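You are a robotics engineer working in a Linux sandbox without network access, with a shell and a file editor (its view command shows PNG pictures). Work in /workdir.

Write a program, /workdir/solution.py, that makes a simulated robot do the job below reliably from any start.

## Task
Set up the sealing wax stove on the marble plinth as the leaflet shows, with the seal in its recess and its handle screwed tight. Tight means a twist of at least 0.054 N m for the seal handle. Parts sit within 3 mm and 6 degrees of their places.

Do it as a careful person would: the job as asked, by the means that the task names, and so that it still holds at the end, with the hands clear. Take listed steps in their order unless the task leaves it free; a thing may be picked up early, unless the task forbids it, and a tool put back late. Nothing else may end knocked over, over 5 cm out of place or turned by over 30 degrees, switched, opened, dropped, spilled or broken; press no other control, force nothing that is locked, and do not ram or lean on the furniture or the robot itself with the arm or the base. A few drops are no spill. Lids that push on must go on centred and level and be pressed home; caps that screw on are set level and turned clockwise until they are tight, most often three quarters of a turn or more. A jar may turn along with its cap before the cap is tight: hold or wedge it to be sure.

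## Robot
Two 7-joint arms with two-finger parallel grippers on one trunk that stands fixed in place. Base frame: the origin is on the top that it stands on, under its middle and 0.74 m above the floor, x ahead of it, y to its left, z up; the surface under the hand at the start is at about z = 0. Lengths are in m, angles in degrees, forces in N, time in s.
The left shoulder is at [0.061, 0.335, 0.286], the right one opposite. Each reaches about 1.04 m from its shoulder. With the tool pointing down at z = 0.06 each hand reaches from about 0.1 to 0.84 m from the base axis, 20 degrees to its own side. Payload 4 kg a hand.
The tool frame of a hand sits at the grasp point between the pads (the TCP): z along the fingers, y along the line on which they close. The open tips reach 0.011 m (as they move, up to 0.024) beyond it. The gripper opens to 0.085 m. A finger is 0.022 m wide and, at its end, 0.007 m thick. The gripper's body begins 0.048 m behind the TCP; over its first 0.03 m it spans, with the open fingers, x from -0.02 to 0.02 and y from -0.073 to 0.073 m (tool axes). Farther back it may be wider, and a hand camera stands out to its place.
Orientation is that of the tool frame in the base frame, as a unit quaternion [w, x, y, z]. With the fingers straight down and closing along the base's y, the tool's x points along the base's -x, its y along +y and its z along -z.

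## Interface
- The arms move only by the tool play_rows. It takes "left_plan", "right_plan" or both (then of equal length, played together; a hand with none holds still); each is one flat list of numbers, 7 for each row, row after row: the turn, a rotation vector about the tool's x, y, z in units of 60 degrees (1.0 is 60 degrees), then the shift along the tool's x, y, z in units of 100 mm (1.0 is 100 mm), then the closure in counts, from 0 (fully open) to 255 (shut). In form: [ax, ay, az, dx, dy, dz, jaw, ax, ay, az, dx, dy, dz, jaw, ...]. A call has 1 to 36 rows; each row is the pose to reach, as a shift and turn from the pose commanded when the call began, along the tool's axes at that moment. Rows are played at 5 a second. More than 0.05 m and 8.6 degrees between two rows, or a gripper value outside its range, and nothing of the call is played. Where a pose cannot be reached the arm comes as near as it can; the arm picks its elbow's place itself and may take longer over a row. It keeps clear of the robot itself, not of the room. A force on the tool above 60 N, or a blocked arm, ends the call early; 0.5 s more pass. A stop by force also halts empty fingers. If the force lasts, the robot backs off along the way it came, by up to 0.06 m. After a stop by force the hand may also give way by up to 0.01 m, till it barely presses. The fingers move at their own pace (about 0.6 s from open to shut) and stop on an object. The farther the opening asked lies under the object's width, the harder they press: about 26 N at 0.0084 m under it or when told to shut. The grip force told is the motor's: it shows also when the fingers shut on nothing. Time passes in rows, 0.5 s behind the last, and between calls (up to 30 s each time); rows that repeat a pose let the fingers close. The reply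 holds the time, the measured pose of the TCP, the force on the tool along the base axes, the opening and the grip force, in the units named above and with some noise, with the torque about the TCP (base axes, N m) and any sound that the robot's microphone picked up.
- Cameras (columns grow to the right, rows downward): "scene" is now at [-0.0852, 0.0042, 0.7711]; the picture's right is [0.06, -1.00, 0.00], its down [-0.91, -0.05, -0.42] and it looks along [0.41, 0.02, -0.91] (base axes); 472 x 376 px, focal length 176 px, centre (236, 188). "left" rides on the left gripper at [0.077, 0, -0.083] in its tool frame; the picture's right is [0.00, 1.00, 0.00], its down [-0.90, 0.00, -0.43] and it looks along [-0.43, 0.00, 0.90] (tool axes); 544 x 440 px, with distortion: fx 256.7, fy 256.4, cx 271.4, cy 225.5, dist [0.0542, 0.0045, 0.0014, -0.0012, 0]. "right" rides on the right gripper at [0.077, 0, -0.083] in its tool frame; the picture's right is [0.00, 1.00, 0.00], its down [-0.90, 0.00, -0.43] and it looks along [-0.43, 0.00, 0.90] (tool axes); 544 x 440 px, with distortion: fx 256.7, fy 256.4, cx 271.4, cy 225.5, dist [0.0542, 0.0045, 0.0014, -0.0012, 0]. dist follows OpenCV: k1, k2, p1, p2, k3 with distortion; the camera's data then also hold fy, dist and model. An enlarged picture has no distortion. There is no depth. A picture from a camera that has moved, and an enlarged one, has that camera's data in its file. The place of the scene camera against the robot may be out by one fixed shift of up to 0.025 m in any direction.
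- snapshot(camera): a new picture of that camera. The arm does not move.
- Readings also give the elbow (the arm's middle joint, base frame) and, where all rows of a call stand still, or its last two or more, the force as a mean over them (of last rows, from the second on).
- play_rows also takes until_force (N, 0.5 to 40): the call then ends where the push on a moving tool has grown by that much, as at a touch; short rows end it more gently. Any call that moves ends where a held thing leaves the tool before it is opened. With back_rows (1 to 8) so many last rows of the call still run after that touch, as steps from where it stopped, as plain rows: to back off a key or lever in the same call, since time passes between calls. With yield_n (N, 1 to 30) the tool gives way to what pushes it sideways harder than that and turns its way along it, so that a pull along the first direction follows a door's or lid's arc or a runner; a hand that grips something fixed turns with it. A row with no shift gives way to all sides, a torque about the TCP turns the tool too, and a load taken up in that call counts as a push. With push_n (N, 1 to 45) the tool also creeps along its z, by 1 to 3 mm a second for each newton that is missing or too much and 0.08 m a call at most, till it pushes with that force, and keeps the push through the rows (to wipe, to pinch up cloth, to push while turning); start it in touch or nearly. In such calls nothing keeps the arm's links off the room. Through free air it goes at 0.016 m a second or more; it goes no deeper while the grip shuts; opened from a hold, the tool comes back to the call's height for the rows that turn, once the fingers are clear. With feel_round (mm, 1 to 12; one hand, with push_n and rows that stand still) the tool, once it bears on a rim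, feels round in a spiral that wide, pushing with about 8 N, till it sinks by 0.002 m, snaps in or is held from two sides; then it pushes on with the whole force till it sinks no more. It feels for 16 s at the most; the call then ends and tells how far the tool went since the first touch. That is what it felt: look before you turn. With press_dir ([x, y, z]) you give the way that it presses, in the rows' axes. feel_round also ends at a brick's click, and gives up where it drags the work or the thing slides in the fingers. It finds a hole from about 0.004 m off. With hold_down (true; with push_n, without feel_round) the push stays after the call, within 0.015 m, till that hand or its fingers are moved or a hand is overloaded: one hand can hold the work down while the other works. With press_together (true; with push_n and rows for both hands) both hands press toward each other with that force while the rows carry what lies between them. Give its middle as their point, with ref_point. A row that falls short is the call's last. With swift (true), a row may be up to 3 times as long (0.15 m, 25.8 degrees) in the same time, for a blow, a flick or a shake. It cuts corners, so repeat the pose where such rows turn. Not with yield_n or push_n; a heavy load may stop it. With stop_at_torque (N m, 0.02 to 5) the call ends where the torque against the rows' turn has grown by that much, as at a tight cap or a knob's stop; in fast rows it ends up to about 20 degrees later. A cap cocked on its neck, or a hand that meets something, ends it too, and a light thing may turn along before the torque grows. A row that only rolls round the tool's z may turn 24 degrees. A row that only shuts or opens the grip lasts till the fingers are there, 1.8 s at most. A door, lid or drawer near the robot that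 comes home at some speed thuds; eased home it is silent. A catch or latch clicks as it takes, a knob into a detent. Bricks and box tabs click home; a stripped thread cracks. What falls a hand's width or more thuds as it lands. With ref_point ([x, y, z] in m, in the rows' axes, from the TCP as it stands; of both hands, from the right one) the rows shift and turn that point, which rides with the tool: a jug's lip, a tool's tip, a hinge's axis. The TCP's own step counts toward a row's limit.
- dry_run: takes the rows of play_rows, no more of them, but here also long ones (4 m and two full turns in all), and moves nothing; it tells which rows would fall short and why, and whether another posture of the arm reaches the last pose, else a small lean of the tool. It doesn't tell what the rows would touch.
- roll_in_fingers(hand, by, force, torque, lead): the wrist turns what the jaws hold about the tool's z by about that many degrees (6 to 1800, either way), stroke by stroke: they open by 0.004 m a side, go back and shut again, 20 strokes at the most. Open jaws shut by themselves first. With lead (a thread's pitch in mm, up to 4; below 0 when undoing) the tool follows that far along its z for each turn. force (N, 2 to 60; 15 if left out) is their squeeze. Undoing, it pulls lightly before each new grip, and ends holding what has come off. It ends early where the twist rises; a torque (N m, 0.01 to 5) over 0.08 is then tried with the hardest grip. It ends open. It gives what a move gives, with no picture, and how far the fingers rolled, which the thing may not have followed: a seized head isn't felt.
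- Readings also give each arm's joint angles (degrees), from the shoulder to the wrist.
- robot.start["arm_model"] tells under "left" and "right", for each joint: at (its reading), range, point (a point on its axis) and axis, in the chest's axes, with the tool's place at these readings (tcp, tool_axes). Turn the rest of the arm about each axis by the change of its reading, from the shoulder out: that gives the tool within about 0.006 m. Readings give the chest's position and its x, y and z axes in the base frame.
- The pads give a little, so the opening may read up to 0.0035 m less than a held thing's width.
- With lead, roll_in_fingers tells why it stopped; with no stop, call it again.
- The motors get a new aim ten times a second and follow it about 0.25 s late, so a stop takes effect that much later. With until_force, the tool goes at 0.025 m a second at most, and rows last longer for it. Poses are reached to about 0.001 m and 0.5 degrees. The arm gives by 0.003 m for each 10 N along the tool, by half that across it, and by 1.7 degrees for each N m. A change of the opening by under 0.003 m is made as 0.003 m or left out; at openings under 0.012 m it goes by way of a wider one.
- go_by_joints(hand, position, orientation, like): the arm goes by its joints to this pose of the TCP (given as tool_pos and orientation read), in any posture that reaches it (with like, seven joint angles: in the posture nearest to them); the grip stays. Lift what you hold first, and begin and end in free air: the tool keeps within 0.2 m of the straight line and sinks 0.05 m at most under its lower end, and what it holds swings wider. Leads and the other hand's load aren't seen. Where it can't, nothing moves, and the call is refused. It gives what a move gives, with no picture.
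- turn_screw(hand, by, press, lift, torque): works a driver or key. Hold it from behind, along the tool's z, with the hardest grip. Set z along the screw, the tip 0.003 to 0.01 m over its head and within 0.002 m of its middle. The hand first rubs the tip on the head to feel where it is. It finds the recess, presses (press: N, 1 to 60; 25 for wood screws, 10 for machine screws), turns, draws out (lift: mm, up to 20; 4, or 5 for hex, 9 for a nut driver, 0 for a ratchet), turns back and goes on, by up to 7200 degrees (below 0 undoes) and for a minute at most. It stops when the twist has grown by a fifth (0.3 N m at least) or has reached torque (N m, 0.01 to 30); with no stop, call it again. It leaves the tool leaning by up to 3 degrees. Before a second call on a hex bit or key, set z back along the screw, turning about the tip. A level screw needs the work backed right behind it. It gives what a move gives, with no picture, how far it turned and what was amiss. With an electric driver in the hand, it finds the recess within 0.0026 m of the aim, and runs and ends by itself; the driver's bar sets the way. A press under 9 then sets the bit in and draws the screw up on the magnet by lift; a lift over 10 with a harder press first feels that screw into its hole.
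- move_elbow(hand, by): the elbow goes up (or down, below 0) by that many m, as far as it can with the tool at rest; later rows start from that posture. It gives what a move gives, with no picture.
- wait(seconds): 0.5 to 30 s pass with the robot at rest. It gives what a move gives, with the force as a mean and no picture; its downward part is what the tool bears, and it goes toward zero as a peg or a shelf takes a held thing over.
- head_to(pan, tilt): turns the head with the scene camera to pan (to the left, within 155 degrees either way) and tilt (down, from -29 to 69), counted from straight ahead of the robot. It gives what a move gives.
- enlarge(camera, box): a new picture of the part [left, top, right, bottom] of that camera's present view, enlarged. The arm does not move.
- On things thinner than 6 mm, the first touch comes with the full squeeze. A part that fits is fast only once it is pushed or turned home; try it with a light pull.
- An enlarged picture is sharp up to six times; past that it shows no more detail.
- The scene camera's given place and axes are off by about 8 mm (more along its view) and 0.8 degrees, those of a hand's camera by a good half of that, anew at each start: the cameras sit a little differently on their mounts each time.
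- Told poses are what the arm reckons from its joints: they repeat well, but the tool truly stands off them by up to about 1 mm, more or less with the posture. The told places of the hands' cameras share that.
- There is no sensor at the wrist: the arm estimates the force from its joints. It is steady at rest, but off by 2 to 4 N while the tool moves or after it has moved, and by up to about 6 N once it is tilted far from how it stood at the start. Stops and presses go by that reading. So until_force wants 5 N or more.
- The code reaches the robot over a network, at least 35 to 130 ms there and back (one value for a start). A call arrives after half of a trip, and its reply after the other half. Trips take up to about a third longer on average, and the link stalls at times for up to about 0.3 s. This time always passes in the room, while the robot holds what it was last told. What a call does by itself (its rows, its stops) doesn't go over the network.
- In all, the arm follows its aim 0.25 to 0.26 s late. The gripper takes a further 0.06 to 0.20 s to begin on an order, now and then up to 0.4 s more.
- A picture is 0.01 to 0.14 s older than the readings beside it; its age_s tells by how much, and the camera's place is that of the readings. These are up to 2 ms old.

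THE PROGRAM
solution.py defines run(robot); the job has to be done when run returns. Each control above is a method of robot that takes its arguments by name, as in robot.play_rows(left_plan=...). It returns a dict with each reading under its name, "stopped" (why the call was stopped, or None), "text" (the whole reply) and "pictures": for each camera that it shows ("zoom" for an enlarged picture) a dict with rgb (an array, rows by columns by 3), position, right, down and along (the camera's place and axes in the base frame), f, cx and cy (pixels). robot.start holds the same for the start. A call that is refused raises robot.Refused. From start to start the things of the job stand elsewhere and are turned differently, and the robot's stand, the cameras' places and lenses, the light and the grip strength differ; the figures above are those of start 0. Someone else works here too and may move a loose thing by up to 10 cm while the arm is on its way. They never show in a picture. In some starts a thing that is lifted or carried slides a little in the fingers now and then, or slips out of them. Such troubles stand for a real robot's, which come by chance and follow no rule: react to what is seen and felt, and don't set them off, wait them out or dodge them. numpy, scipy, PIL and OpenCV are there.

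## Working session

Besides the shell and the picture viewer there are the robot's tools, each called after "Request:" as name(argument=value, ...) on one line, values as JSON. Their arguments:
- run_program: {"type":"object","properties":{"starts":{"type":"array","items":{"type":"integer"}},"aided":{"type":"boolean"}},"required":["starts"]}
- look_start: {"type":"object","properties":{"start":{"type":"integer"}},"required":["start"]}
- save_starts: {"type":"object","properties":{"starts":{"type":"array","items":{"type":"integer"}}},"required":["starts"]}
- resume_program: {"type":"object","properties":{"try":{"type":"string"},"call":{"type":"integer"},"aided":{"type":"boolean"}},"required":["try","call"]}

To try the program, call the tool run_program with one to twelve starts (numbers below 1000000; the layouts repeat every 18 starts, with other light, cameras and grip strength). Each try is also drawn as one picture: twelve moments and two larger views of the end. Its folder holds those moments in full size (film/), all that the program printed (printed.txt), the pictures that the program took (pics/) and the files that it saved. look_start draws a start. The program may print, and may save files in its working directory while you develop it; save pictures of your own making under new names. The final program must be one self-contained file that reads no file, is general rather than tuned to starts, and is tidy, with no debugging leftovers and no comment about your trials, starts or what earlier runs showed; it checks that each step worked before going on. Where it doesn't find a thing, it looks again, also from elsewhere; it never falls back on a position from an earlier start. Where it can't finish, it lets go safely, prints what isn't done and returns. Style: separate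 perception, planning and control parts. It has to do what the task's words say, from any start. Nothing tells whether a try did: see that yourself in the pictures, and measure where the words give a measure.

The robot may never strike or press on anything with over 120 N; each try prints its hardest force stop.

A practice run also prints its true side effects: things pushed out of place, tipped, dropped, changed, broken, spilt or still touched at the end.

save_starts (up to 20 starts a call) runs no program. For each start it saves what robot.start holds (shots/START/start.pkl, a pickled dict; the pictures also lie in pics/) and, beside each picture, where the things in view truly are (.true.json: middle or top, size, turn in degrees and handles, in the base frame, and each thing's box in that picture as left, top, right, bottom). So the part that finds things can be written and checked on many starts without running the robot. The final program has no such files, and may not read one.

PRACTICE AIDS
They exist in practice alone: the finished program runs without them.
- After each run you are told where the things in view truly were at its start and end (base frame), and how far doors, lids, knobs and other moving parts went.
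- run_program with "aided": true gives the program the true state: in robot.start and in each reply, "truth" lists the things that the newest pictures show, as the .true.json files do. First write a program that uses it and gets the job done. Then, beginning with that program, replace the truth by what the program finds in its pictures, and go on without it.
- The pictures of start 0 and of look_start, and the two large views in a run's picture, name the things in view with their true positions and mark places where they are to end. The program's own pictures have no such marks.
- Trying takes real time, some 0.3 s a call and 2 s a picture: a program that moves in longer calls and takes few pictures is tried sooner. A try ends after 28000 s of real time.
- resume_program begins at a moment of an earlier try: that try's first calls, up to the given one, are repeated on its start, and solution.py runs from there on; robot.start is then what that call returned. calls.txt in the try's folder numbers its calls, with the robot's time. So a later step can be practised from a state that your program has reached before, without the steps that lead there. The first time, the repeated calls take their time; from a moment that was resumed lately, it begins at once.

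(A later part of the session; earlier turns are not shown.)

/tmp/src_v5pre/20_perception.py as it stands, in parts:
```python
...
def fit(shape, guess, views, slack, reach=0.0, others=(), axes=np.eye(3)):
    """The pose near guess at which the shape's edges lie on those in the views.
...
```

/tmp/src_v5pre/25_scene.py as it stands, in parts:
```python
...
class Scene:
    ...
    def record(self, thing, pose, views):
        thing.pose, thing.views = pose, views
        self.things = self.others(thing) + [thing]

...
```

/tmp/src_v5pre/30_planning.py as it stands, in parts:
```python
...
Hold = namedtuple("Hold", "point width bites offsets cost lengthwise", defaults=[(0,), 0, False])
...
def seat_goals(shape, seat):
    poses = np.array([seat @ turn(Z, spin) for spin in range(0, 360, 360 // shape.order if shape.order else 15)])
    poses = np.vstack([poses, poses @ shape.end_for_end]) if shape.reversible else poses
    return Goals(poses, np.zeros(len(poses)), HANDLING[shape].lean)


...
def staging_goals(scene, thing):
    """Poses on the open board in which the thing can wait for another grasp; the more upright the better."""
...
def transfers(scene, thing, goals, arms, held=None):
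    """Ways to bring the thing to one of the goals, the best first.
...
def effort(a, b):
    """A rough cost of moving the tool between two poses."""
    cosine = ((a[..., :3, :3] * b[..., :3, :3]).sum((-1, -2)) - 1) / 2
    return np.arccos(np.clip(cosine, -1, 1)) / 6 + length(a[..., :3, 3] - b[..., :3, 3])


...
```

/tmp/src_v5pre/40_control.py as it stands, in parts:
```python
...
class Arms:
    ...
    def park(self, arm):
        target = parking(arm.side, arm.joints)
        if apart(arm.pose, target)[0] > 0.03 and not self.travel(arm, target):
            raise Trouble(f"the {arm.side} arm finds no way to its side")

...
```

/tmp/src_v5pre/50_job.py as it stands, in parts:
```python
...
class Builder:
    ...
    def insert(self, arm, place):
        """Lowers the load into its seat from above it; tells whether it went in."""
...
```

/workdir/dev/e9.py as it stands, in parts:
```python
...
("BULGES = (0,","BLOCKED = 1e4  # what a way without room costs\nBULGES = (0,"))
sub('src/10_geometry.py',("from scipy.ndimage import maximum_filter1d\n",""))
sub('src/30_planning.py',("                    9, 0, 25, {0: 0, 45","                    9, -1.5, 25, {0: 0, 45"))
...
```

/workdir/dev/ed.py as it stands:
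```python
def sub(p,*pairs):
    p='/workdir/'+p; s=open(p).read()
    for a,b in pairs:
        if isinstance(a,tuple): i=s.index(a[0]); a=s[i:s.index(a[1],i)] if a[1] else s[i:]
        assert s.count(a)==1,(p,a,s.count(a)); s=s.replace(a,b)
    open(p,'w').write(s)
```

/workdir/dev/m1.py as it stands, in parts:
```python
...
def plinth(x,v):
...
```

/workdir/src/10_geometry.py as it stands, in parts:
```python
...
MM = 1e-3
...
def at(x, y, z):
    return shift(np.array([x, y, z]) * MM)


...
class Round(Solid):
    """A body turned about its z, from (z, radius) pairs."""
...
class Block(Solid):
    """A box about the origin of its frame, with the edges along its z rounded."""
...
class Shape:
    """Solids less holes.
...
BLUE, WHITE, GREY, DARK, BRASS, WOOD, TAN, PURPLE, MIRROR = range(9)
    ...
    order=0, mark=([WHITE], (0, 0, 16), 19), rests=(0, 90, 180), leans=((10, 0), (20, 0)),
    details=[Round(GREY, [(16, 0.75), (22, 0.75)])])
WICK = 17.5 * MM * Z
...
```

```bash
cd /workdir; cat src/40_control.py
```

```text
# ======================================================================================
# Control: moving the arms, holding things, and taking pictures
# ======================================================================================

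WIDE_OPEN = 85  # mm
TOUCH = 8  # N
WIDE_BOX, FINGER_BOX = [50, 0, 494, 359], [121, 196, 421, 439]


class Trouble(Exception):
    """A step has gone wrong, and may be tried again."""


class Balked(Trouble):
    """The robot wouldn't take a call, or the arm didn't get where it was sent."""


class Dropped(Trouble):
    """What a hand held is no longer in it."""


class Shifted(Trouble):
    """What a hand holds has slid so far that the fingers have it by another part."""


class Hopeless(Trouble):
    """Trying again won't help."""


class Arm:
    """One arm with its hand and camera. It shares the latest readings with the other arm."""

    def __init__(self, robot, side, readings):
        self.robot, self.side, self.readings = robot, side, readings
        self.chain = Chain(readings["arm_model"][side], readings["chest position"])
        self.camera = Camera(CAMERA_MOUNT)
        self.opening = WIDE_OPEN  # what the jaws are told, in mm
        self.load, self.grip = None, None
        self.at_rest = True

    def reading(self, name):
        return self.readings[f"{self.side}_{name}"]

    @property
    def pose(self):
        w, *vector = self.reading("orientation")
        return shift(self.reading("tool_pos")) @ turn(Rotation.from_quat([*vector, w]).as_rotvec(degrees=True))

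    @property
    def joints(self):
        return np.array(self.reading("joint angles"))

    @property
    def gap(self):
        return self.reading("finger_gap")

    def call(self, control, **arguments):
        try:
            reply = getattr(self.robot, control)(**arguments)
        except self.robot.Refused as refusal:
            raise Balked(f"{control} was refused: {refusal}") from refusal
        self.readings.update(reply)
        return reply

    def act(self, control, **arguments):
        """Makes a call that moves the arm, keeps track of its load, and tells why it was stopped, if it was."""
        stopped = self.call(control, **arguments)["stopped"]
        self.at_rest = False
        if self.load:
            self.load.pose = self.pose @ inverse(self.grip.pose)
            if not self.holds(self.grip.width):
                self.call("wait", seconds=1.0)
                if self.gap > 2 * MM:
                    self.grip = self.grip._replace(width=round(self.gap / MM))
                    raise Shifted("it has slid in the fingers")
                self.load = None
                raise Dropped("it has slipped out of the fingers")
        return stopped

    def holds(self, width):
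        return -4.5 < self.gap / MM - width < 2.5

    def rows(self, poses):
        """The poses as the plan of a call that begins now."""
        into, rows, turning = inverse(self.pose), [], np.zeros(3)
        for pose in poses:
            short = rotation_vector(into @ pose)
            turning = min((short, short - 360 * unit(short)), key=lambda way: length(way - turning))
            rows += [*turning / 60, *(into @ pose)[:3, 3] / 0.1, 255 * (1 - self.opening / 85.5)]
        return {f"{self.side}_plan": [float(value) for value in rows]}

    def follow(self, poses, **options):
        for first in range(0, len(poses), 36):
            if stopped := self.act("play_rows", **self.rows(poses[first:first + 36]), **options):
                return stopped
        return None

    def check_arrival(self, target, stopped):
        distance, angle = apart(self.pose, target)
        if stopped or distance > 6 * MM or angle > 4:
            raise Balked(f"the {self.side} hand fell short of its aim ({stopped})")

    def move_to(self, target):
        self.check_arrival(target, self.follow(line(self.pose, target)))

    def move_joints(self, joints):
        target = self.chain.stance(joints).tool
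        orientation = np.roll(Rotation.from_matrix(target[:3, :3]).as_quat(), 1)
        self.check_arrival(target, self.act("go_by_joints", hand=self.side, position=target[:3, 3].tolist(),
                                            orientation=orientation.tolist(), like=joints.tolist()))

    def creep(self, via, target, step, tolerance):
        """Goes by way of via to the target, but stops at a touch. Tells whether it came within tolerance."""
        poses = line(self.pose, via) + [via] + line(via, target, step)
        for _ in range(2):
            self.follow(poses, until_force=TOUCH)
            if apart(self.pose, target)[0] < tolerance:
                return True
            poses = line(self.pose, target, 2 * MM)
        return False

    def feel_way_in(self):
        """Feels round for the opening on whose rim the load bears, and pushes it down into it."""
        down = [float(value) for value in -self.pose[2, :3]]
        self.act("play_rows", **self.rows([self.pose] * 3), push_n=11, feel_round=4, press_dir=down)

    def roll_till_tight(self, pitch, torque):
        """Screws what is between the fingers down its thread; tells whether the twist rose to the torque."""
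        for _ in range(3):
            if stopped := self.act("roll_in_fingers", hand=self.side, by=1800, lead=pitch, force=15, torque=torque):
                return "twist" in stopped
        return False

    def set_jaws(self, opening):
        self.opening = opening
        self.act("play_rows", **self.rows([self.pose] * 2))
        self.at_rest = True

    def picture(self, box):
        if not self.at_rest:
            self.set_jaws(self.opening)
        return self.call("enlarge", camera=self.side, box=[float(value) for value in box])["pictures"]["zoom"]

    def view(self, box):
        picture = self.picture(box)
        return View(picture, self.camera, self.pose, self.gap)

    def look(self, point, radius):
        """An enlarged view of a ball about point; a wide one if that is out of sight."""
        return self.view(self.camera.box(self.pose, point, radius) or WIDE_BOX)


class Arms:
    """Both arms in the scene. While one works, the other waits at its side of the table."""

    def __init__(self, robot, scene):
        readings = dict(robot.start)
        self.scene, self.by_side = scene, {side: Arm(robot, side, readings) for side in SHOULDERS}
        self.working = "right"

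    def __iter__(self):
        return iter(self.by_side.values())

    def other(self, arm):
        return next(other for other in self if other is not arm)

    def free_sides(self):
        """The sides whose hands are empty, the one at work first."""
        return sorted((arm.side for arm in self if not arm.load), key=lambda side: side != self.working)

    def router(self, arm, opening):
        other = self.other(arm)
        things = obstacles(self.scene, arm.load) + [Thing(hand(round(other.gap / MM)), other.pose)]
        things += other.chain.links(other.joints)
        if arm.load:
            return Router(arm.chain, things, arm.grip.width, carry(inverse(arm.grip.pose), arm.load.shape.skin[::3]))
        return Router(arm.chain, things, min(arm.opening, opening))

    def travel(self, arm, target, opening=None, then=()):
        """Takes a hand to the target, if there is a clear way and the poses in then are in reach from there."""
        opening = arm.opening if opening is None else opening
        router = self.router(arm, opening)
        for headroom in (0, 0.06):
            ends = end_postures(arm.chain, arm.side, arm.joints, target, then)
            way = next(filter(None, (router.route(arm.joints, end, headroom) for end in ends)), None)
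            if way is None:
                break
            if opening < arm.opening:
                arm.set_jaws(opening)
            with suppress(Balked):
                for joints in way:
                    arm.move_joints(joints)
                arm.opening = opening
                return True
        return False

    def park(self, arm):
        target = parking(arm.side, arm.joints)
        if apart(arm.pose, target)[0] > 0.03 and not self.travel(arm, target):
            raise Trouble(f"the {arm.side} arm finds no way to its side")

    def take_turn(self, side):
        arm, self.working = self.by_side[side], side
        self.park(self.other(arm))
        return arm
```

```bash
cd /workdir; cat src/50_job.py; ls src; cat dev/build.py
```

```text
# ======================================================================================
# The job: finding the parts, and setting them in their seats in the leaflet's order
# ======================================================================================

THREAD_PITCH, TIGHT = 1.25, 0.15  # mm, N m
HOVER = 12 * MM  # how far a load clears its floor, or the rim of its seat
MOST_MISSES = 2  # of its seat, after which a part is set down and taken anew


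class Watcher:
    """Keeps the scene true to what the hand cameras see."""

    def __init__(self, arms, scene):
        self.arms, self.scene = arms, scene
        self.plinth, self.seated = Thing(PLINTH, np.eye(4)), {}

    def survey(self, parts):
        """Looks over the table with both hands, and finds the board, the plinth and the parts."""
        wide = self.find_board()
        holders = [thing for thing in self.scene.things if thing.shape is HOLDER]
        for pillar, holder in zip([part for part in parts if part.shape is PILLAR], holders):
            self.scene.record(pillar, holder.pose @ at(0, 0, 2), [])
        order = [PILLAR, PLINTH, PLATE, TEA_LIGHT, SPOON, HANDLE, HEAD]
        things = sorted([self.plinth] + parts, key=lambda thing: order.index(thing.shape))
        for thing in [thing for thing in things if thing not in self.scene.things and not self.identify(thing, wide)]:
            thing.pose = self.scene.board.pose
            with suppress(Trouble):
                self.search(thing)

    def find_board(self):
        """Calibrates the cameras and places the board; gives each arm's wide view."""
        pad_pictures = {arm: [arm.picture(FINGER_BOX)] for arm in self.arms}
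        for offset in np.array([(0, 0, 0), (0.04, -0.05, 0), (0.04, 0.05, 0)]):
            wide = {}
            for arm in sorted(self.arms, key=lambda arm: abs(arm.pose[1, 3])):
                self.arms.travel(arm, vantage(TABLE_HALVES[arm.side] + offset, 0.43, lean=7))
            for arm in self.arms:
                picture = arm.picture(WIDE_BOX)
                pad_pictures[arm].append(arm.picture(FINGER_BOX))
                arm.camera = calibrate(pad_pictures[arm], board_blue(picture["rgb"]), arm.gap)
                wide[arm] = View(picture, arm.camera, arm.pose, arm.gap)
            if self.scene.find_board(list(wide.values())) > 0.28:
                return wide
        self.scene.board = None
        raise Trouble("the board isn't to be seen")

    def accept(self, thing, found, views):
        """Records a fit if the views bear it out, for which less will do where the thing was expected."""
        found = self.scene.right_way_round(thing.shape, found, views[-1])
        off, turned = thing.shape.misfit(thing.pose, found.pose)
        expected = thing in self.scene.things and off + turned / 350 < 0.012
        others = self.scene.others(thing, *self.riders(thing))
        if not self.scene.is_real(thing.shape, found, views[-1], others, expected):
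            return False
        self.scene.record(thing, found.pose, views)
        for part, place in self.seated.items():
            part.pose = self.plinth.pose @ place
        return True

    def riders(self, thing):
        return list(self.seated) if thing is self.plinth else []

    def identify(self, thing, wide):
        """Whether the thing is at one of the places that look like it in the arms' wide views."""
        shape, others, sightings = thing.shape, self.scene.others(thing, *self.riders(thing)), []
        for rough in self.scene.spot(shape, list(wide.values()), others)[:4]:
            middle = carry(rough, shape.middle)
            for arm in sorted(wide, key=lambda arm: length(arm.pose[:3, 3] - middle)):
                if box := arm.camera.box(arm.pose, middle, 1.25 * shape.radius + 15 * MM):
                    views = [arm.view(box)]
                    found = self.scene.recognise(shape, rough, views, others)
                    if found.support[0] > PLAIN and self.accept(thing, found, views):
                        return True
                    sightings.append((found, views))
        return any(self.accept(thing, *sighting) for sighting in sorted(sightings, key=lambda s: -s[0].support[0]))

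    def search(self, thing):
        """Looks for a thing that isn't where it was, from one lookout after another."""
        for side, tool in lookouts(self.arms.free_sides, thing.middle):
            arm = self.arms.take_turn(side)
            if self.arms.travel(arm, tool, WIDE_OPEN):
                arm.set_jaws(WIDE_OPEN)
                if self.identify(thing, {arm: arm.view(WIDE_BOX)}):
                    return
        raise Hopeless(f"the {thing.shape.name} isn't to be seen anywhere")

    def lose(self, thing):
        self.scene.things = self.scene.others(thing)

    def know(self, thing):
        if thing not in self.scene.things:
            self.search(thing)

    def locate(self, arm, part):
        """Places a part exactly, from close by."""
        views, others = [arm.look(part.middle, part.shape.radius + 25 * MM)], self.scene.others(part)
        if part in self.seated:
            self.sight_plinth(arm, views[0])
            return
        found = self.scene.settle(part.shape, part.pose, views, others)
        if part.shape is HEAD or found.support[0] < PLAIN:
            if found.support[0] > 0.25 and length(carry(found.pose, part.shape.middle) - part.middle) < 7 * MM:
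                views = part.views[-2:] + views
            found = self.scene.recognise(part.shape, part.pose, views, others)
        if found.support[-1] < 0.4 and self.identify(part, {arm: arm.view(WIDE_BOX)}):
            return
        if not self.accept(part, found, views):
            self.lose(part)
            raise Trouble("it is no longer where it was")

    def sight_plinth(self, arm, view):
        """Places the plinth exactly from a close view, unless the hand hides it there."""
        if view.edges(PLINTH, self.plinth.pose).weights.sum() < 25:
            return
        found = self.scene.settle(PLINTH, self.plinth.pose, [view], self.scene.others(self.plinth))
        if not self.accept(self.plinth, found, [view]):
            self.lose(self.plinth)
            self.identify(self.plinth, {arm: arm.view(WIDE_BOX)})
            raise Trouble("the plinth is no longer where it was")

    def sight_load(self, arm, view, just_taken=False):
        """Finds how the load sits in the fingers."""
        arm.load.pose = fit_held(arm.load, arm.pose, view, self.scene.others(arm.load), just_taken)
        arm.grip = arm.grip._replace(pose=inverse(arm.load.pose) @ arm.pose)

    def observers(self, point, aslant=False):
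        """Gives an arm that sees the point from close by, and then one from each other side in turn."""
        yield from [arm for arm in self.arms if length(arm.pose[:3, 3] - point) < 0.14 and not aslant]
        height, leans = (0.14, (25, 35)) if aslant else (0.19, (0, 15))
        for side, tool in vantages(self.arms.free_sides, point, point[2] + height, (90, -90, 0, 180), leans):
            arm = self.arms.take_turn(side)
            if self.arms.travel(arm, tool, WIDE_OPEN):
                yield arm

    def handle_height(self, handle):
        """How far the handle stands above its place on the stud, by a slanting look."""
        for arm in self.observers(handle.middle, aslant=True):
            view = arm.look(handle.middle, HANDLE.radius + 25 * MM)
            self.sight_plinth(arm, view)
            found = fit(HANDLE, handle.pose, [view], (0.3, 0.3, 5, 0.5, 0.5, 0.5), 5 * MM, self.scene.others(handle))
            if found.support[0] > 0.3:
                return found.pose[2, 3] - handle.pose[2, 3]
        raise Trouble("it isn't to be seen on its stud")

    def is_seated(self, part):
        """Whether a part shows in its seat, at the first look or the second. If not, it counts as loose again."""
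        views, others = [], self.scene.others(part)
        for arm in islice(self.observers(part.middle), 2):
            views.append(arm.look(part.middle, part.shape.radius + 35 * MM))
            self.sight_plinth(arm, views[-1])
            found = fit(part.shape, part.pose, views[-1:], (2, 2, 1, 4, 4, 4), 5 * MM, others)
            off, turned = part.shape.misfit(part.pose, self.scene.right_way_round(part.shape, found, views[-1]).pose)
            if found.support[0] > 0.3 and off < 2 * MM and turned < 4.5:
                return True
        del self.seated[part]
        if views:
            self.scene.record(part, fit(part.shape, part.pose, views, (6, 6, 1.5, 12, 12, 12), 8 * MM, others).pose, views)
        return False


class Builder:
    """Carries the steps out, checks each, and tries again where one has gone wrong."""

    def __init__(self, robot):
        self.scene = Scene()
        self.arms = Arms(robot, self.scene)
        self.watcher = Watcher(self.arms, self.scene)
        self.plinth, self.seated = self.watcher.plinth, self.watcher.seated
        self.steps = {Thing(shape, np.eye(4)): place for shape, place in STEPS}
        self.bad_picks, self.misses, self.fruitless, self.tight = [], 0, 0, False

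    def build(self):
        """Works through the steps, and goes back to any that a last look finds undone."""
        self.watcher.survey(list(self.steps))
        for _ in range(3):
            for part, place in self.steps.items():
                if part not in self.seated:
                    self.install(part, place)
            if all(self.watcher.is_seated(part) for part in self.steps if part.shape in (SPOON, PLATE)):
                return

    def install(self, part, place):
        self.bad_picks, self.misses, self.fruitless = [], 0, 0
        for _ in range(20):
            try:
                self.watcher.know(self.plinth)
                if part not in self.scene.things:
                    self.recover(part, place)
                elif part not in self.seated:
                    self.bring(part, place)
                elif part.shape is HANDLE:
                    self.screw_in(self.fetch(part, place))
                if part in self.seated and self.is_done(part):
                    return
            except Hopeless:
                raise
            except Trouble as trouble:
                print(f"{part.shape.name}: {trouble}")
                if isinstance(trouble, Dropped):
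                    self.watcher.lose(part)
                elif isinstance(trouble, Shifted):
                    self.misses = MOST_MISSES
        raise Hopeless(f"the {part.shape.name} won't go into its seat")

    def recover(self, part, place):
        """Finds a lost part again, which may have fallen right into its seat."""
        self.watcher.search(part)
        off, turned = part.shape.misfit(self.plinth.pose @ place, part.pose)
        if off < 5 * MM and turned < 5:
            self.seated[part], part.pose = place, self.plinth.pose @ place

    def is_done(self, part):
        if not self.watcher.is_seated(part):
            return False
        if part.shape is HANDLE:
            self.tight = self.tight and self.watcher.handle_height(part) < 2 * MM
            return self.tight
        return True

    def bring(self, part, place):
        """One try at the seat. A part that is held badly for it, or keeps missing it, is set down instead."""
        arm = next((arm for arm in self.arms if arm.load), None)
        if not arm:
            arm = self.fetch(part, place)
            arm.move_to(raised(arm.pose, HANDLING[part.shape].depth * MM + HOVER))
        place = self.carry_to_seat(arm, place) if self.misses < MOST_MISSES else None
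        if place is None:
            self.set_down(arm)
            return
        self.misses += 1
        if self.insert(arm, place):
            self.seated[part], part.pose = place, self.plinth.pose @ place
            if part.shape is HANDLE:
                self.screw_in(arm)
            else:
                self.let_go(arm, arm.grip.width)

    def plans(self, part, place, arms):
        """Transfers of a lying part: to its seat, or else to where it can be taken anew."""
        joints = {arm.side: arm.joints for arm in arms}
        for goals in (lambda: seat_goals(part.shape, self.plinth.pose @ place), lambda: staging_goals(self.scene, part)):
            untried = (transfer for transfer in transfers(self.scene, part, goals(), joints) if not any(
                side == transfer.side and effort(pick, part.pose @ transfer.grip.pose) < 0.05 for side, pick in self.bad_picks))
            yield from islice(untried, 5)

    def fetch(self, part, place):
        """Goes to the part, looks at it from close by, and grips it. Gives the arm that has it."""
        looked_from = None
        for _ in range(5):
            for side, grip, _ in self.plans(part, place, self.arms):
                arm, pick = self.arms.take_turn(side), part.pose @ grip.pose
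                if looked_from == side and effort(arm.pose, pick @ STAND_OFF) < 0.06:
                    self.pick(arm, part, grip)
                    return arm
                if self.arms.travel(arm, pick @ STAND_OFF, grip.width + FINGER_PLAY, then=[pick]):
                    self.watcher.locate(arm, part)
                    looked_from = side
                    break
                self.bad_picks.append((side, pick))
            else:
                break
        if part not in self.seated:
            self.watcher.lose(part)
        self.bad_picks, self.fruitless = [], self.fruitless + 1
        raise (Trouble if self.fruitless < 3 else Hopeless)(f"no hand can get at the {part.shape.name}")

    def pick(self, arm, part, grip):
        pick, arm.opening = part.pose @ grip.pose, grip.width + FINGER_PLAY
        arrived = arm.creep(pick @ at(0, 0, -55), pick, 10 * MM, 2 * MM)
        if arrived:
            arm.set_jaws(0)
        if not arrived or not arm.holds(grip.width):
            self.bad_picks.append((arm.side, pick))
            self.let_go(arm, grip.width)
            raise Trouble("the fingers didn't get hold of it")
        arm.load, arm.grip = part, grip._replace(pose=inverse(part.pose) @ arm.pose)
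        self.watcher.sight_load(arm, arm.look(part.middle, part.shape.radius + 12 * MM), just_taken=True)

    def let_go(self, arm, width):
        arm.load = None
        arm.set_jaws(width + FINGER_PLAY)
        arm.move_to(arm.pose @ STAND_OFF)

    def carry_to(self, arm, goals, height):
        """Carries the load to so high above the best of the goals that it can get to, and gives that one."""
        self.arms.take_turn(arm.side)
        for transfer in islice(transfers(self.scene, arm.load, goals, {arm.side: arm.joints}, arm.grip), 4):
            put = transfer.goal @ arm.grip.pose
            if self.arms.travel(arm, raised(put, height), then=[put]):
                return transfer.goal
        return None

    def carry_to_seat(self, arm, place):
        shape = arm.load.shape
        goal = self.carry_to(arm, seat_goals(shape, self.plinth.pose @ place), HANDLING[shape].depth * MM + HOVER)
        return None if goal is None else inverse(self.plinth.pose) @ goal

    def aim(self, arm, place):
        """The tool pose that seats the load, by a look at both it and the plinth."""
        part = arm.load
        between = (part.middle + carry(self.plinth.pose, place[:3, 3] * [1, 1, 0] + PLINTH_TOP * MM * Z)) / 2
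        view = arm.look(between, max(55 * MM, part.shape.radius + 25 * MM))
        self.watcher.sight_load(arm, view)
        self.watcher.sight_plinth(arm, view)
        return self.plinth.pose @ place @ arm.grip.pose

    def insert(self, arm, place):
        """Lowers the load into its seat from above it; tells whether it went in."""
        depth, press = HANDLING[arm.load.shape].depth * MM, HANDLING[arm.load.shape].press * MM
        put = self.aim(arm, place)
        if effort(raised(put, depth + HOVER), arm.pose) > 0.03 or lean_of(put) > HANDLING[arm.load.shape].lean + 3:
            raise Trouble("it or the plinth has shifted")
        if arm.creep(raised(put, depth + HOVER), raised(put, depth + 7 * MM), 10 * MM, 2 * MM):
            put = self.aim(arm, place)
            if arm.creep(raised(put, depth + 6 * MM), raised(put, -press), 2 * MM, press + depth / 2):
                return True
            if arm.pose[2, 3] - put[2, 3] < depth + 5 * MM:
                arm.feel_way_in()
            if arm.pose[2, 3] - put[2, 3] < depth / 2:
                return True
        arm.move_to(raised(put, depth + HOVER))
        return False

    def set_down(self, arm):
        """Sets the load down on the open board, to take it anew."""
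        part = arm.load
        goal = self.carry_to(arm, staging_goals(self.scene, part), HOVER)
        if goal is None:
            self.misses = 0
            raise Trouble("there is no room to set it down")
        self.watcher.sight_load(arm, arm.look(part.middle, part.shape.radius + 12 * MM))
        put = goal @ arm.grip.pose
        if effort(raised(put, HOVER), arm.pose) > 0.04:
            raise Trouble("it has turned in the fingers")
        arm.creep(raised(put, HOVER), raised(put, -8 * MM), 2 * MM, 14 * MM)
        self.let_go(arm, arm.grip.width)
        part.views, self.bad_picks, self.misses = [], [], 0
        self.watcher.locate(arm, part)

    def screw_in(self, arm):
        """Rolls the held handle down its stud until the twist rises."""
        handle, arm.load = arm.load, None
        self.tight = arm.roll_till_tight(THREAD_PITCH, TIGHT)
        self.seated[handle], handle.pose = SCREWED_HOME, self.plinth.pose @ SCREWED_HOME
        self.let_go(arm, arm.grip.width)

    def withdraw(self):
        """Lays down whatever is still held, and takes both hands clear."""
        for arm in self.arms:
            with suppress(Trouble):
                if arm.load:
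                    self.set_down(arm)
        for arm in self.arms:
            with suppress(Trouble):
                self.arms.park(arm)


def run(robot):
    builder = Builder(robot)
    try:
        builder.build()
    except Trouble as trouble:
        print(f"Stopped: {trouble}")
    builder.withdraw()
    loose = dict.fromkeys(part.shape.name for part in builder.steps if part not in builder.seated)
    undone = [f"a {name} isn't in its place" for name in loose]
    undone += [] if builder.tight else ["the seal's handle isn't tight"]
    print(f"Not done: {'; '.join(undone)}." if undone else "The stove is set up and the seal's handle is tight.")
10_geometry.py
20_perception.py
25_scene.py
30_planning.py
40_control.py
50_job.py
import sys,glob
mode=sys.argv[1] if len(sys.argv)>1 else 'dev'
s=''.join(open(f).read() for f in sorted(glob.glob('/workdir/src/*.py')))
if mode!='final': s+=open('/workdir/dev/hooks.py').read().replace('__SHORT_ROLL__',str(mode=='short')).replace('__ONLY__',repr(sys.argv[2:]))
open('/workdir/solution.py','w').write(s); compile(s,'solution.py','exec'); print(mode,len(s.splitlines()),'lines')
```

```bash
cd /workdir; python - <<'E'
import sys; sys.path.insert(0,'dev')
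from ed import sub
sub('src/10_geometry.py',("details=[Round(GREY, [(16, 0.75), (22, 0.75)])])","details=[Block(GREY, (1.2, 1.2, 5), at(0, 0, 18.5))])"))
E
python dev/build.py dev; cd dev; cat par.sh; cat z1.py; time bash par.sh z1.py $(cd ../runs; ls -d 02[01]*)
```

```text
dev 2084 lines
# dev/par.sh script args...: splits the args over two processes
export OMP_NUM_THREADS=1 OPENBLAS_NUM_THREADS=1
s=$1; shift; a=(); b=(); i=0; for x in "$@"; do if ((i++ % 2)); then b+=($x); else a+=($x); fi; done
(python /workdir/dev/$s ${a[@]} > /tmp/a.txt 2>&1 & python /workdir/dev/$s ${b[@]} > /tmp/b.txt 2>&1; wait); cat /tmp/a.txt /tmp/b.txt
"""tea light: survey and locate pictures of recorded runs"""
from y1 import *
import re,dataclasses
for run in sys.argv[1:]:
    P=shots(run); cams={d['side']:calibrate(d['pads'],d['blue'],d['gap']) for d in D if d['run']==run}; V=lambda k:View(P[k]['pic'],cams[P[k]['side']],P[k]['tool'],P[k]['gap'])
    sc=Scene(); sc.find_board([V(3),V(5)]); L=pickle.load(open(f'/tmp/loads_{run}.pkl','rb')); others=[Thing(SH[n],q) for n,q in L[0]['others']]; sc.things=others
    tr=[l for l in open(f'../runs/{run}/trace.txt').read().split('sight_load')[0].splitlines() if 'accept(tea light) ok' in l]; out=[]
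    for l in tr[:2]:
        k=int(re.search(r' p(\d+)',l).group(1)); v=V(k)
        if m:=re.search(r'\] (\[.*?\])',l): mid=np.array(eval(m.group(1)))*MM
        else: mid=mid+np.array(eval(re.search(r' d(\[.*?\])',l).group(1)))*MM
        seen=[]; st=sc.settle; sc.settle=lambda *a:(seen.append(st(*a)),seen[-1])[1]
        f=sc.recognise(TEA_LIGHT,shift(mid-8*MM*Z),[v],others); del sc.settle
        f=sc.right_way_round(TEA_LIGHT,f,v); wrong=[x.support[0] for x in seen if abs(x.pose[2,2])<0.95]
        out.append(f"p{k} tilt{angle_between(f.pose[:3,2],Z):.0f} z{carry(f.pose,TEA_LIGHT.middle)[2]/MM:.0f} s{f.support[0]:.2f} (old {re.search(r's.([0-9.]+)',l).group(1)}) wrong{max(wrong,default=0):.2f}")
    print(run[-3:],*out,sep=' | ')
112 | p9 tilt0 z19 s0.82 (old 0.86) wrong0.27 | p15 tilt0 z19 s0.81 (old 0.85) wrong0.28
117 | p9 tilt0 z8 s0.63 (old 0.63) wrong0.40 | p13 tilt0 z19 s0.54 (old 0.55) wrong0.36
124 | p9 tilt0 z8 s0.62 (old 0.61) wrong0.45 | p13 tilt0 z19 s0.52 (old 0.54) wrong0.43
108 | p9 tilt0 z19 s0.79 (old 0.83) wrong0.34 | p17 tilt0 z19 s0.81 (old 0.86) wrong0.30
110 | p10 tilt0 z19 s0.65 (old 0.64) wrong0.46 | p19 tilt0 z19 s0.57 (old 0.6) wrong0.27
113 | p9 tilt0 z19 s0.80 (old 0.84) wrong0.36 | p13 tilt0 z19 s0.82 (old 0.86) wrong0.25
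115 | p9 tilt1 z20 s0.62 (old 0.67) wrong0.50 | p13 tilt0 z19 s0.63 (old 0.68) wrong0.30
119 | p9 tilt0 z19 s0.81 (old 0.85) wrong0.23 | p13 tilt0 z19 s0.80 (old 0.85) wrong0.28
121 | p15 tilt0 z19 s0.80 (old 0.85) wrong0.27 | p19 tilt0 z19 s0.82 (old 0.86) wrong0.25
116 | p9 tilt0 z19 s0.79 (old 0.84) wrong0.21 | p13 tilt0 z19 s0.79 (old 0.84) wrong0.31
123 | p9 tilt0 z19 s0.77 (old 0.82) wrong0.28 | p19 tilt0 z20 s0.81 (old 0.85) wrong0.26
125 | p9 tilt0 z19 s0.80 (old 0.85) wrong0.29 | p13 tilt0 z19 s0.81 (old 0.86) wrong0.28
109 | p17 tilt0 z19 s0.66 (old 0.7) wrong0.58 | p21 tilt2 z19 s0.65 (old 0.67) wrong0.33
111 | p10 tilt0 z19 s0.81 (old 0.65) wrong0.24 | p14 tilt0 z19 s0.82 (old 0.86) wrong0.29
114 | p9 tilt0 z19 s0.81 (old 0.85) wrong0.23 | p14 tilt0 z19 s0.82 (old 0.86) wrong0.30
118 | p9 tilt0 z19 s0.81 (old 0.86) wrong0.19 | p13 tilt0 z19 s0.80 (old 0.85) wrong0.24
120 | p15 tilt0 z19 s0.81 (old 0.85) wrong0.19 | p20 tilt0 z19 s0.80 (old 0.85) wrong0.30
122 | p9 tilt0 z19 s0.64 (old 0.68) wrong0.52 | p17 tilt0 z19 s0.64 (old 0.68) wrong0.30
real	0m49.568s
user	1m32.597s
sys	0m0.620s
```

```bash
cd /workdir; awk 'length>120{print FILENAME":"FNR": "$0}' src/*.py; python -m pyflakes --version 2>&1 | head -1; cat dev/hooks.py; cat dev/tr.sh
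```

```text
src/20_perception.py:266:     firm = fit(part.shape, part.pose, [view], (2, 0.5, 0.3, 0.5, 0.5, 0.5) if just_taken else [0.2] * 6, 0, others, axes)
src/30_planning.py:21: MAST = Shape("mast", [Round(DARK, [(0, 51), (60, 51), (70, 45), (800, 45)]), Block(DARK, (300, 200, 800), at(-130, 0, 400))])
src/30_planning.py:35:                      + [Hold((0, 0, z), 6, (4, 1), cost=4) for z in (-2, 68)] + [Hold((0, 0, 33), 66, (4, 2), (0, 7, -7), 5, True)],
src/30_planning.py:411:             cells += [(b, level)] + [(a, k) for k in range(level, before, -1)] + [(b, k) for k in range(level, before + 1)]
src/50_job.py:159:             self.scene.record(part, fit(part.shape, part.pose, views, (6, 6, 1.5, 12, 12, 12), 8 * MM, others).pose, views)
src/50_job.py:243:         for goals in (lambda: seat_goals(part.shape, self.plinth.pose @ place), lambda: staging_goals(self.scene, part)):
src/50_job.py:245:                 side == transfer.side and effort(pick, part.pose @ transfer.grip.pose) < 0.05 for side, pick in self.bad_picks))
python3.13: No module named pyflakes


# ---------------------------------------------------------------- development hooks
import pickle as _pickle, time as _time, traceback as _tb
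_LOG, _TRACE, _ST = [], [], dict(depth=0, t=0.0, truth=[], fits=[], pics=0)
_NAMES = {'plinth': 'marble plinth', 'pillar': 'brass pillar', 'plate': 'stove plate', 'spoon': 'melting spoon', 'seal head': 'square seal head'}
_SHORT_ROLL = __SHORT_ROLL__
_ONLY = __ONLY__
_DROPS = {w.split('=')[0]: int(w.split('=')[1]) for w in _ONLY if '=' in w}; _ONLY = [w for w in _ONLY if '=' not in w]
def _say(text):
    _TRACE.append(f"{_ST['t']:6.1f} c{len(_LOG):<3d} p{_ST['pics']:<3d}" + ' ' * _ST['depth'] + text)
def _r(v, n=1): return str([round(float(x), n) for x in np.ravel(v)]).replace(' ', '')
class _Recorder:
    def __init__(s, robot): s._r, s.start, s.Refused = robot, robot.start, robot.Refused
    def __getattr__(s, name):
        def call(**kw):
            if name == 'roll_in_fingers' and _SHORT_ROLL: kw['by'] = 100
            try: r = getattr(s._r, name)(**kw)
            except s.Refused as e:
                _LOG.append((name, kw, str(e))); _say(f'REFUSED {name} {e}'); raise
            k = dict(r)
            if k.get('pictures'): k['pictures'] = {n: {a: b for a, b in p.items() if a != 'rgb'} for n, p in k['pictures'].items()}
            _ST['pics'] += name == 'enlarge'
            _LOG.append((name, kw, k)); _ST['t'] = r.get('time_s', _ST['t']); _ST['truth'] = r.get('truth', _ST['truth'])
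            if name == 'dry_run' and 'every row is in reach' not in r: _say('DRY ' + r['text'][:230].replace('\n', ' '))
            if r.get('stopped') and 'changed by as much' not in r['stopped']: _say(f"STOP {name} {r['stopped'][:150]}")
            for key in r:
                if 'sound' in key or 'heard' in key: _say(f'SOUND {key} {r[key]}')
            if name == 'roll_in_fingers': _say(f"rolled {r.get('fingers rolled')} strokes {r.get('strokes')}")
            if name == 'go_by_joints':
                off = np.array(r[kw['hand'] + '_joint angles']) - kw['like']
                if abs(off).max() > 4: _say(f'POSTURE off {_r(off, 0)}')
            return r
        return call
def _truth(thing):
    c = [t for t in _ST['truth'] if t['name'] == _NAMES.get(thing.shape.name, thing.shape.name)]
    if not c: return ''
    t = min(c, key=lambda t: length(np.array(t['centre']) - thing.middle))
    return f" err{_r((thing.middle - t['centre']) / MM)} tilt {angle_between(thing.pose[:3, 2], Z):.0f}/{t['tilt']}"
def _delta(shape, a, b):
    return f"d{_r((carry(b, shape.middle) - carry(a, shape.middle)) / MM)} r{_r(rotation_vector(b @ inverse(a)))}"
def _name(a): return a.shape.name if isinstance(a, Thing) else a.side if isinstance(a, Arm) else None
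def _wrap(cls, name, after=None, before=None, enter=False):
    f = getattr(cls, name)
    def g(self, *a, **k):
        head = name + '(' + ','.join(filter(None, map(_name, a))) + ')'
        pre = before(self, *a, **k) if before else None
        if enter: _say(head)
        _ST['depth'] += enter; t0 = _time.process_time()
        try: r = f(self, *a, **k)
        except Trouble as e:
            if not getattr(e, 'told', 0): _say(f'{head} TROUBLE {e}'); e.told = 1
            raise
        finally: _ST['depth'] -= enter
        if after: _say(f'{head} {after(self, r, pre, *a, **k)}' + (f' cpu{_time.process_time() - t0:.1f}' if _time.process_time() - t0 > 1.5 else ''))
        return r
    setattr(cls, name, g)
_fit, _calibrate = fit, calibrate
def fit(*a, **k):
    r = _fit(*a, **k); _ST['fits'] = _ST['fits'][-20:] + [r]; return r
def calibrate(*a):
    r = _calibrate(*a); d = inverse(CAMERA_MOUNT) @ r.mount; _say(f'calibrate {_r(d[:3, 3] / MM)} {_r(rotation_vector(d), 2)}'); return r
def _pd(side, T):
    return f"{_r(T[:3, 3] / MM, 0)} lean{lean_of(T):.0f}"
_wrap(Scene, 'find_board', lambda s, r, p, *a: f'{r:.2f} {_r(s.board.pose[:3, 3] / MM)}')
_wrap(Watcher, 'accept', lambda s, r, p, th, found, views: f"{'ok' if r else 'NO'} s{_r(found.support, 2)} " + (_delta(th.shape, p, found.pose) if p is not None else _r(carry(found.pose, th.shape.middle) / MM)) + _truth(Thing(th.shape, found.pose)),
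      lambda s, th, *a: th.pose.copy() if th in s.scene.things else None)
_wrap(Watcher, 'sight_load', lambda s, r, p, arm, *a, **k: f"s{_r([_ST['fits'][-16].support[0], max(f.support[0] for f in _ST['fits'][-15:])], 2)} {_delta(arm.load.shape, p, arm.load.pose)} gap{arm.gap / MM:.1f}" + _truth(arm.load), lambda s, arm, *a, **k: arm.load.pose.copy())
_wrap(Watcher, 'is_seated', lambda s, r, p, part: f"{'ok' if r else 'NO'} s{_r(_ST['fits'][-1].support, 2)} {_delta(part.shape, s.plinth.pose @ p, _ST['fits'][-1].pose)}" + _truth(part), lambda s, part: s.seated[part])
_wrap(Watcher, 'handle_height', lambda s, r, p, part: f"{r / MM:.1f} s{_r(_ST['fits'][-1].support, 2)}" + _truth(part))
_wrap(Arms, 'travel', lambda s, r, p, arm, target, *a, **k: f"{'ok' if r else 'NO'} {_pd(arm.side, target)} j{_r(arm.joints, 0)}")
_wrap(Arm, 'creep', lambda s, r, p, via, target, *a: f"{'ok' if r else 'NO'} left{_r((s.pose - target)[:3, 3] / MM)}")
_wrap(Arm, 'feel_way_in', lambda s, r, p: f"went{_r((s.pose - p)[:3, 3] / MM)}", lambda s: s.pose)
for _n in ('search', 'identify', 'locate'): _wrap(Watcher, _n, enter=True)
for _n in ('install', 'fetch', 'insert', 'set_down', 'screw_in', 'withdraw'): _wrap(Builder, _n, enter=True)
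if _DROPS:  # stress test: let the load fall somewhere on its way
    _travel, _left = Arms.travel, {}
    def _dropping(s, arm, target, opening=None, then=()):
        part = arm.load
        if part and then and _left.setdefault(part, _DROPS.get(part.shape.name.split()[-1], 0)) > 0:
            router = s.router(arm, 0)
            way = next(filter(None, (router.route(arm.joints, e, 0) for e in end_postures(arm.chain, arm.side, arm.joints, target, then))), None)
            if way:
                _left[part] -= 1; way = np.array([arm.joints] + way); rng = np.random.default_rng(int(_ST['t'] * 100))
                run = np.r_[0, np.cumsum(length(np.diff(way, axis=0)))]; cut = min(run[-1], rng.uniform(0.1, 1.15) * run[-1])
                for q in way[1:][run[1:] < cut]: arm.move_joints(q)
                arm.move_joints(np.array([np.interp(cut, run, c) for c in way.T]))
                _say(f'DROP {part.shape.name} at {_r(part.middle / MM, 0)} bottom {part.bottom / MM:.0f}')
                arm.opening = min(85, arm.grip.width + 22); arm.call('play_rows', **arm.rows([arm.pose] * 4))
                arm.call('play_rows', **arm.rows(line(arm.pose, raised(arm.pose, 0.03)))); arm.set_jaws(0)
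        return _travel(s, arm, target, opening, then)
    Arms.travel = _dropping
if _SHORT_ROLL:
    Builder.is_done = lambda s, part: s.watcher.is_seated(part)
if _ONLY:
    def _build(s):
        s.watcher.survey(list(s.steps))
        for part, place in s.steps.items():
            if part.shape.name.split()[-1] in _ONLY: s.install(part, place)
    Builder.build = _build
_run = run
def run(robot):
    start = {k: v for k, v in robot.start.items() if k != 'pictures'}
    try: _run(_Recorder(robot))
    except Exception: _say(_tb.format_exc()); print(_tb.format_exc()[-600:])
    finally:
        _say(f'END cpu {_time.process_time():.0f}')
        if type(robot).__name__ != 'Replay':
            _pickle.dump((start, _LOG), open('log.pkl', 'wb')); open('trace.txt', 'w').write('\n'.join(_TRACE) + '\n')
# dev/tr.sh RUN [from_time [to_time]]: compact trace
awk -v a=${2:-0} -v b=${3:-9999} '$1>=a && $1<=b' /workdir/runs/$1/trace.txt | grep -v "calibrate\|  *fetch([a-z ]*)$\|locate([a-z, ]*)$\|insert([a-z]*)$\|identify([a-z ]*)$" | sed -E 's/\.0([],])/\1/g; s/-0([],])/0\1/g; s/ +/ /g; s/ q\[.*//; s/ loose d/ L/; s/seal //g' | cut -c1-${W:-190}
```

```bash
cd /workdir; python - <<'E'
import ast,glob,re,collections
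s=''.join(open(f).read() for f in sorted(glob.glob('src/*.py')))
t=ast.parse(s)
names=collections.Counter(re.findall(r'[A-Za-z_]\w*',s))
defs=set()
for n in ast.walk(t):
    if isinstance(n,(ast.FunctionDef,ast.ClassDef)): defs.add(n.name)
    if isinstance(n,ast.Name) and isinstance(n.ctx,ast.Store): defs.add(n.id)
    if isinstance(n,ast.alias): defs.add(n.asname or n.name)
    if isinstance(n,ast.Attribute) and isinstance(n.ctx,ast.Store): defs.add(n.attr)
    if isinstance(n,ast.arg): defs.add(n.arg)
print([d for d in defs if names[d]<2])
E
```

```text
['__iter__']
```

```bash
cd /workdir; python - <<'E'
import sys; sys.path.insert(0,'dev')
from ed import sub
sub('src/20_perception.py',("""    firm = fit(part.shape, part.pose, [view], (2, 0.5, 0.3, 0.5, 0.5, 0.5) if just_taken else [0.2] * 6, 0, others, axes)
""","""    slack = (2, 0.5, 0.3, 0.5, 0.5, 0.5) if just_taken else [0.2] * 6
    firm = fit(part.shape, part.pose, [view], slack, 0, others, axes)
"""))
sub('src/30_planning.py',("""MAST = Shape("mast", [Round(DARK, [(0, 51), (60, 51), (70, 45), (800, 45)]), Block(DARK, (300, 200, 800), at(-130, 0, 400))])
""","""MAST = Shape("mast", [Round(DARK, [(0, 51), (60, 51), (70, 45), (800, 45)]),
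                      Block(DARK, (300, 200, 800), at(-130, 0, 400))])
"""),
("""                     + [Hold((0, 0, z), 6, (4, 1), cost=4) for z in (-2, 68)] + [Hold((0, 0, 33), 66, (4, 2), (0, 7, -7), 5, True)],
""","""                     + [Hold((0, 0, z), 6, (4, 1), cost=4) for z in (-2, 68)]
                     + [Hold((0, 0, 33), 66, (4, 2), (0, 7, -7), 5, True)],
"""),
("""            cells += [(b, level)] + [(a, k) for k in range(level, before, -1)] + [(b, k) for k in range(level, before + 1)]
""","""            cells += [(b, level)] + [(a, k) for k in range(level, before, -1)]
            cells += [(b, k) for k in range(level, before + 1)]
"""))
sub('src/50_job.py',("""            self.scene.record(part, fit(part.shape, part.pose, views, (6, 6, 1.5, 12, 12, 12), 8 * MM, others).pose, views)
""","""            found = fit(part.shape, part.pose, views, (6, 6, 1.5, 12, 12, 12), 8 * MM, others)
            self.scene.record(part, found.pose, views)
"""),
(("""        joints = {arm.side: arm.joints for arm in arms}
""","""            yield from islice(untried, 5)
"""),"""        def untried(transfer):
            return not any(side == transfer.side and effort(pick, part.pose @ transfer.grip.pose) < 0.05
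                           for side, pick in self.bad_picks)

        def best(goals):
            return islice(filter(untried, transfers(self.scene, part, goals, joints)), 5)

        joints = {arm.side: arm.joints for arm in self.arms}
        yield from best(seat_goals(part.shape, self.plinth.pose @ place))
        yield from best(staging_goals(self.scene, part))
"""),
("def plans(self, part, place, arms):","def plans(self, part, place):"),
("self.plans(part, place, self.arms)","self.plans(part, place)"),
("""    loose = dict.fromkeys(part.shape.name for part in builder.steps if part not in builder.seated)
    undone = [f"a {name} isn't in its place" for name in loose]
    undone += [] if builder.tight else ["the seal's handle isn't tight"]
    print(f"Not done: {'; '.join(undone)}." if undone else "The stove is set up and the seal's handle is tight.")
""","""    undone = builder.undone()
    print(f"Not done: {'; '.join(undone)}." if undone else "The stove is set up and the seal's handle is tight.")
"""),
("""                self.arms.park(arm)


def run""","""                self.arms.park(arm)

    def undone(self):
        loose = [part.shape.name for part in self.steps if part not in self.seated]
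        return [f"seating the {name}" for name in loose] + ([] if self.tight else ["tightening the seal handle"])


def run"""))
E
grep -n "plans" -A12 src/50_job.py | head -40; awk 'length>120{print FILENAME":"FNR": "$0}' src/*.py; cat dev/ed.py
```

```text
241:    def plans(self, part, place):
242-        """Transfers of a lying part: to its seat, or else to where it can be taken anew."""
243-        def untried(transfer):
244-            return not any(side == transfer.side and effort(pick, part.pose @ transfer.grip.pose) < 0.05
245-                           for side, pick in self.bad_picks)
246-
247-        def best(goals):
248-            return islice(filter(untried, transfers(self.scene, part, goals, joints)), 5)
249-
250-        joints = {arm.side: arm.joints for arm in self.arms}
251-        yield from best(seat_goals(part.shape, self.plinth.pose @ place))
252-        yield from best(staging_goals(self.scene, part))
253-            yield from islice(untried, 5)
--
259:            for side, grip, _ in self.plans(part, place):
260-                arm, pick = self.arms.take_turn(side), part.pose @ grip.pose
261-                if looked_from == side and effort(arm.pose, pick @ STAND_OFF) < 0.06:
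262-                    self.pick(arm, part, grip)
263-                    return arm
264-                if self.arms.travel(arm, pick @ STAND_OFF, grip.width + FINGER_PLAY, then=[pick]):
265-                    self.watcher.locate(arm, part)
266-                    looked_from = side
267-                    break
268-                self.bad_picks.append((side, pick))
269-            else:
270-                break
271-        if part not in self.seated:
def sub(p,*pairs):
    p='/workdir/'+p; s=open(p).read()
    for a,b in pairs:
        if isinstance(a,tuple): i=s.index(a[0]); a=s[i:s.index(a[1],i)] if a[1] else s[i:]
        assert s.count(a)==1,(p,a,s.count(a)); s=s.replace(a,b)
    open(p,'w').write(s)
```

```bash
cd /workdir; sed -i '253d' src/50_job.py; sed -n 238,258p src/50_job.py; python dev/build.py dev; cp -r src /tmp/src_v6
```

```text
            else:
                self.let_go(arm, arm.grip.width)

    def plans(self, part, place):
        """Transfers of a lying part: to its seat, or else to where it can be taken anew."""
        def untried(transfer):
            return not any(side == transfer.side and effort(pick, part.pose @ transfer.grip.pose) < 0.05
                           for side, pick in self.bad_picks)

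        def best(goals):
            return islice(filter(untried, transfers(self.scene, part, goals, joints)), 5)

        joints = {arm.side: arm.joints for arm in self.arms}
        yield from best(seat_goals(part.shape, self.plinth.pose @ place))
        yield from best(staging_goals(self.scene, part))

    def fetch(self, part, place):
        """Goes to the part, looks at it from close by, and grips it. Gives the arm that has it."""
        looked_from = None
        for _ in range(5):
            for side, grip, _ in self.plans(part, place):
dev 2096 lines
```

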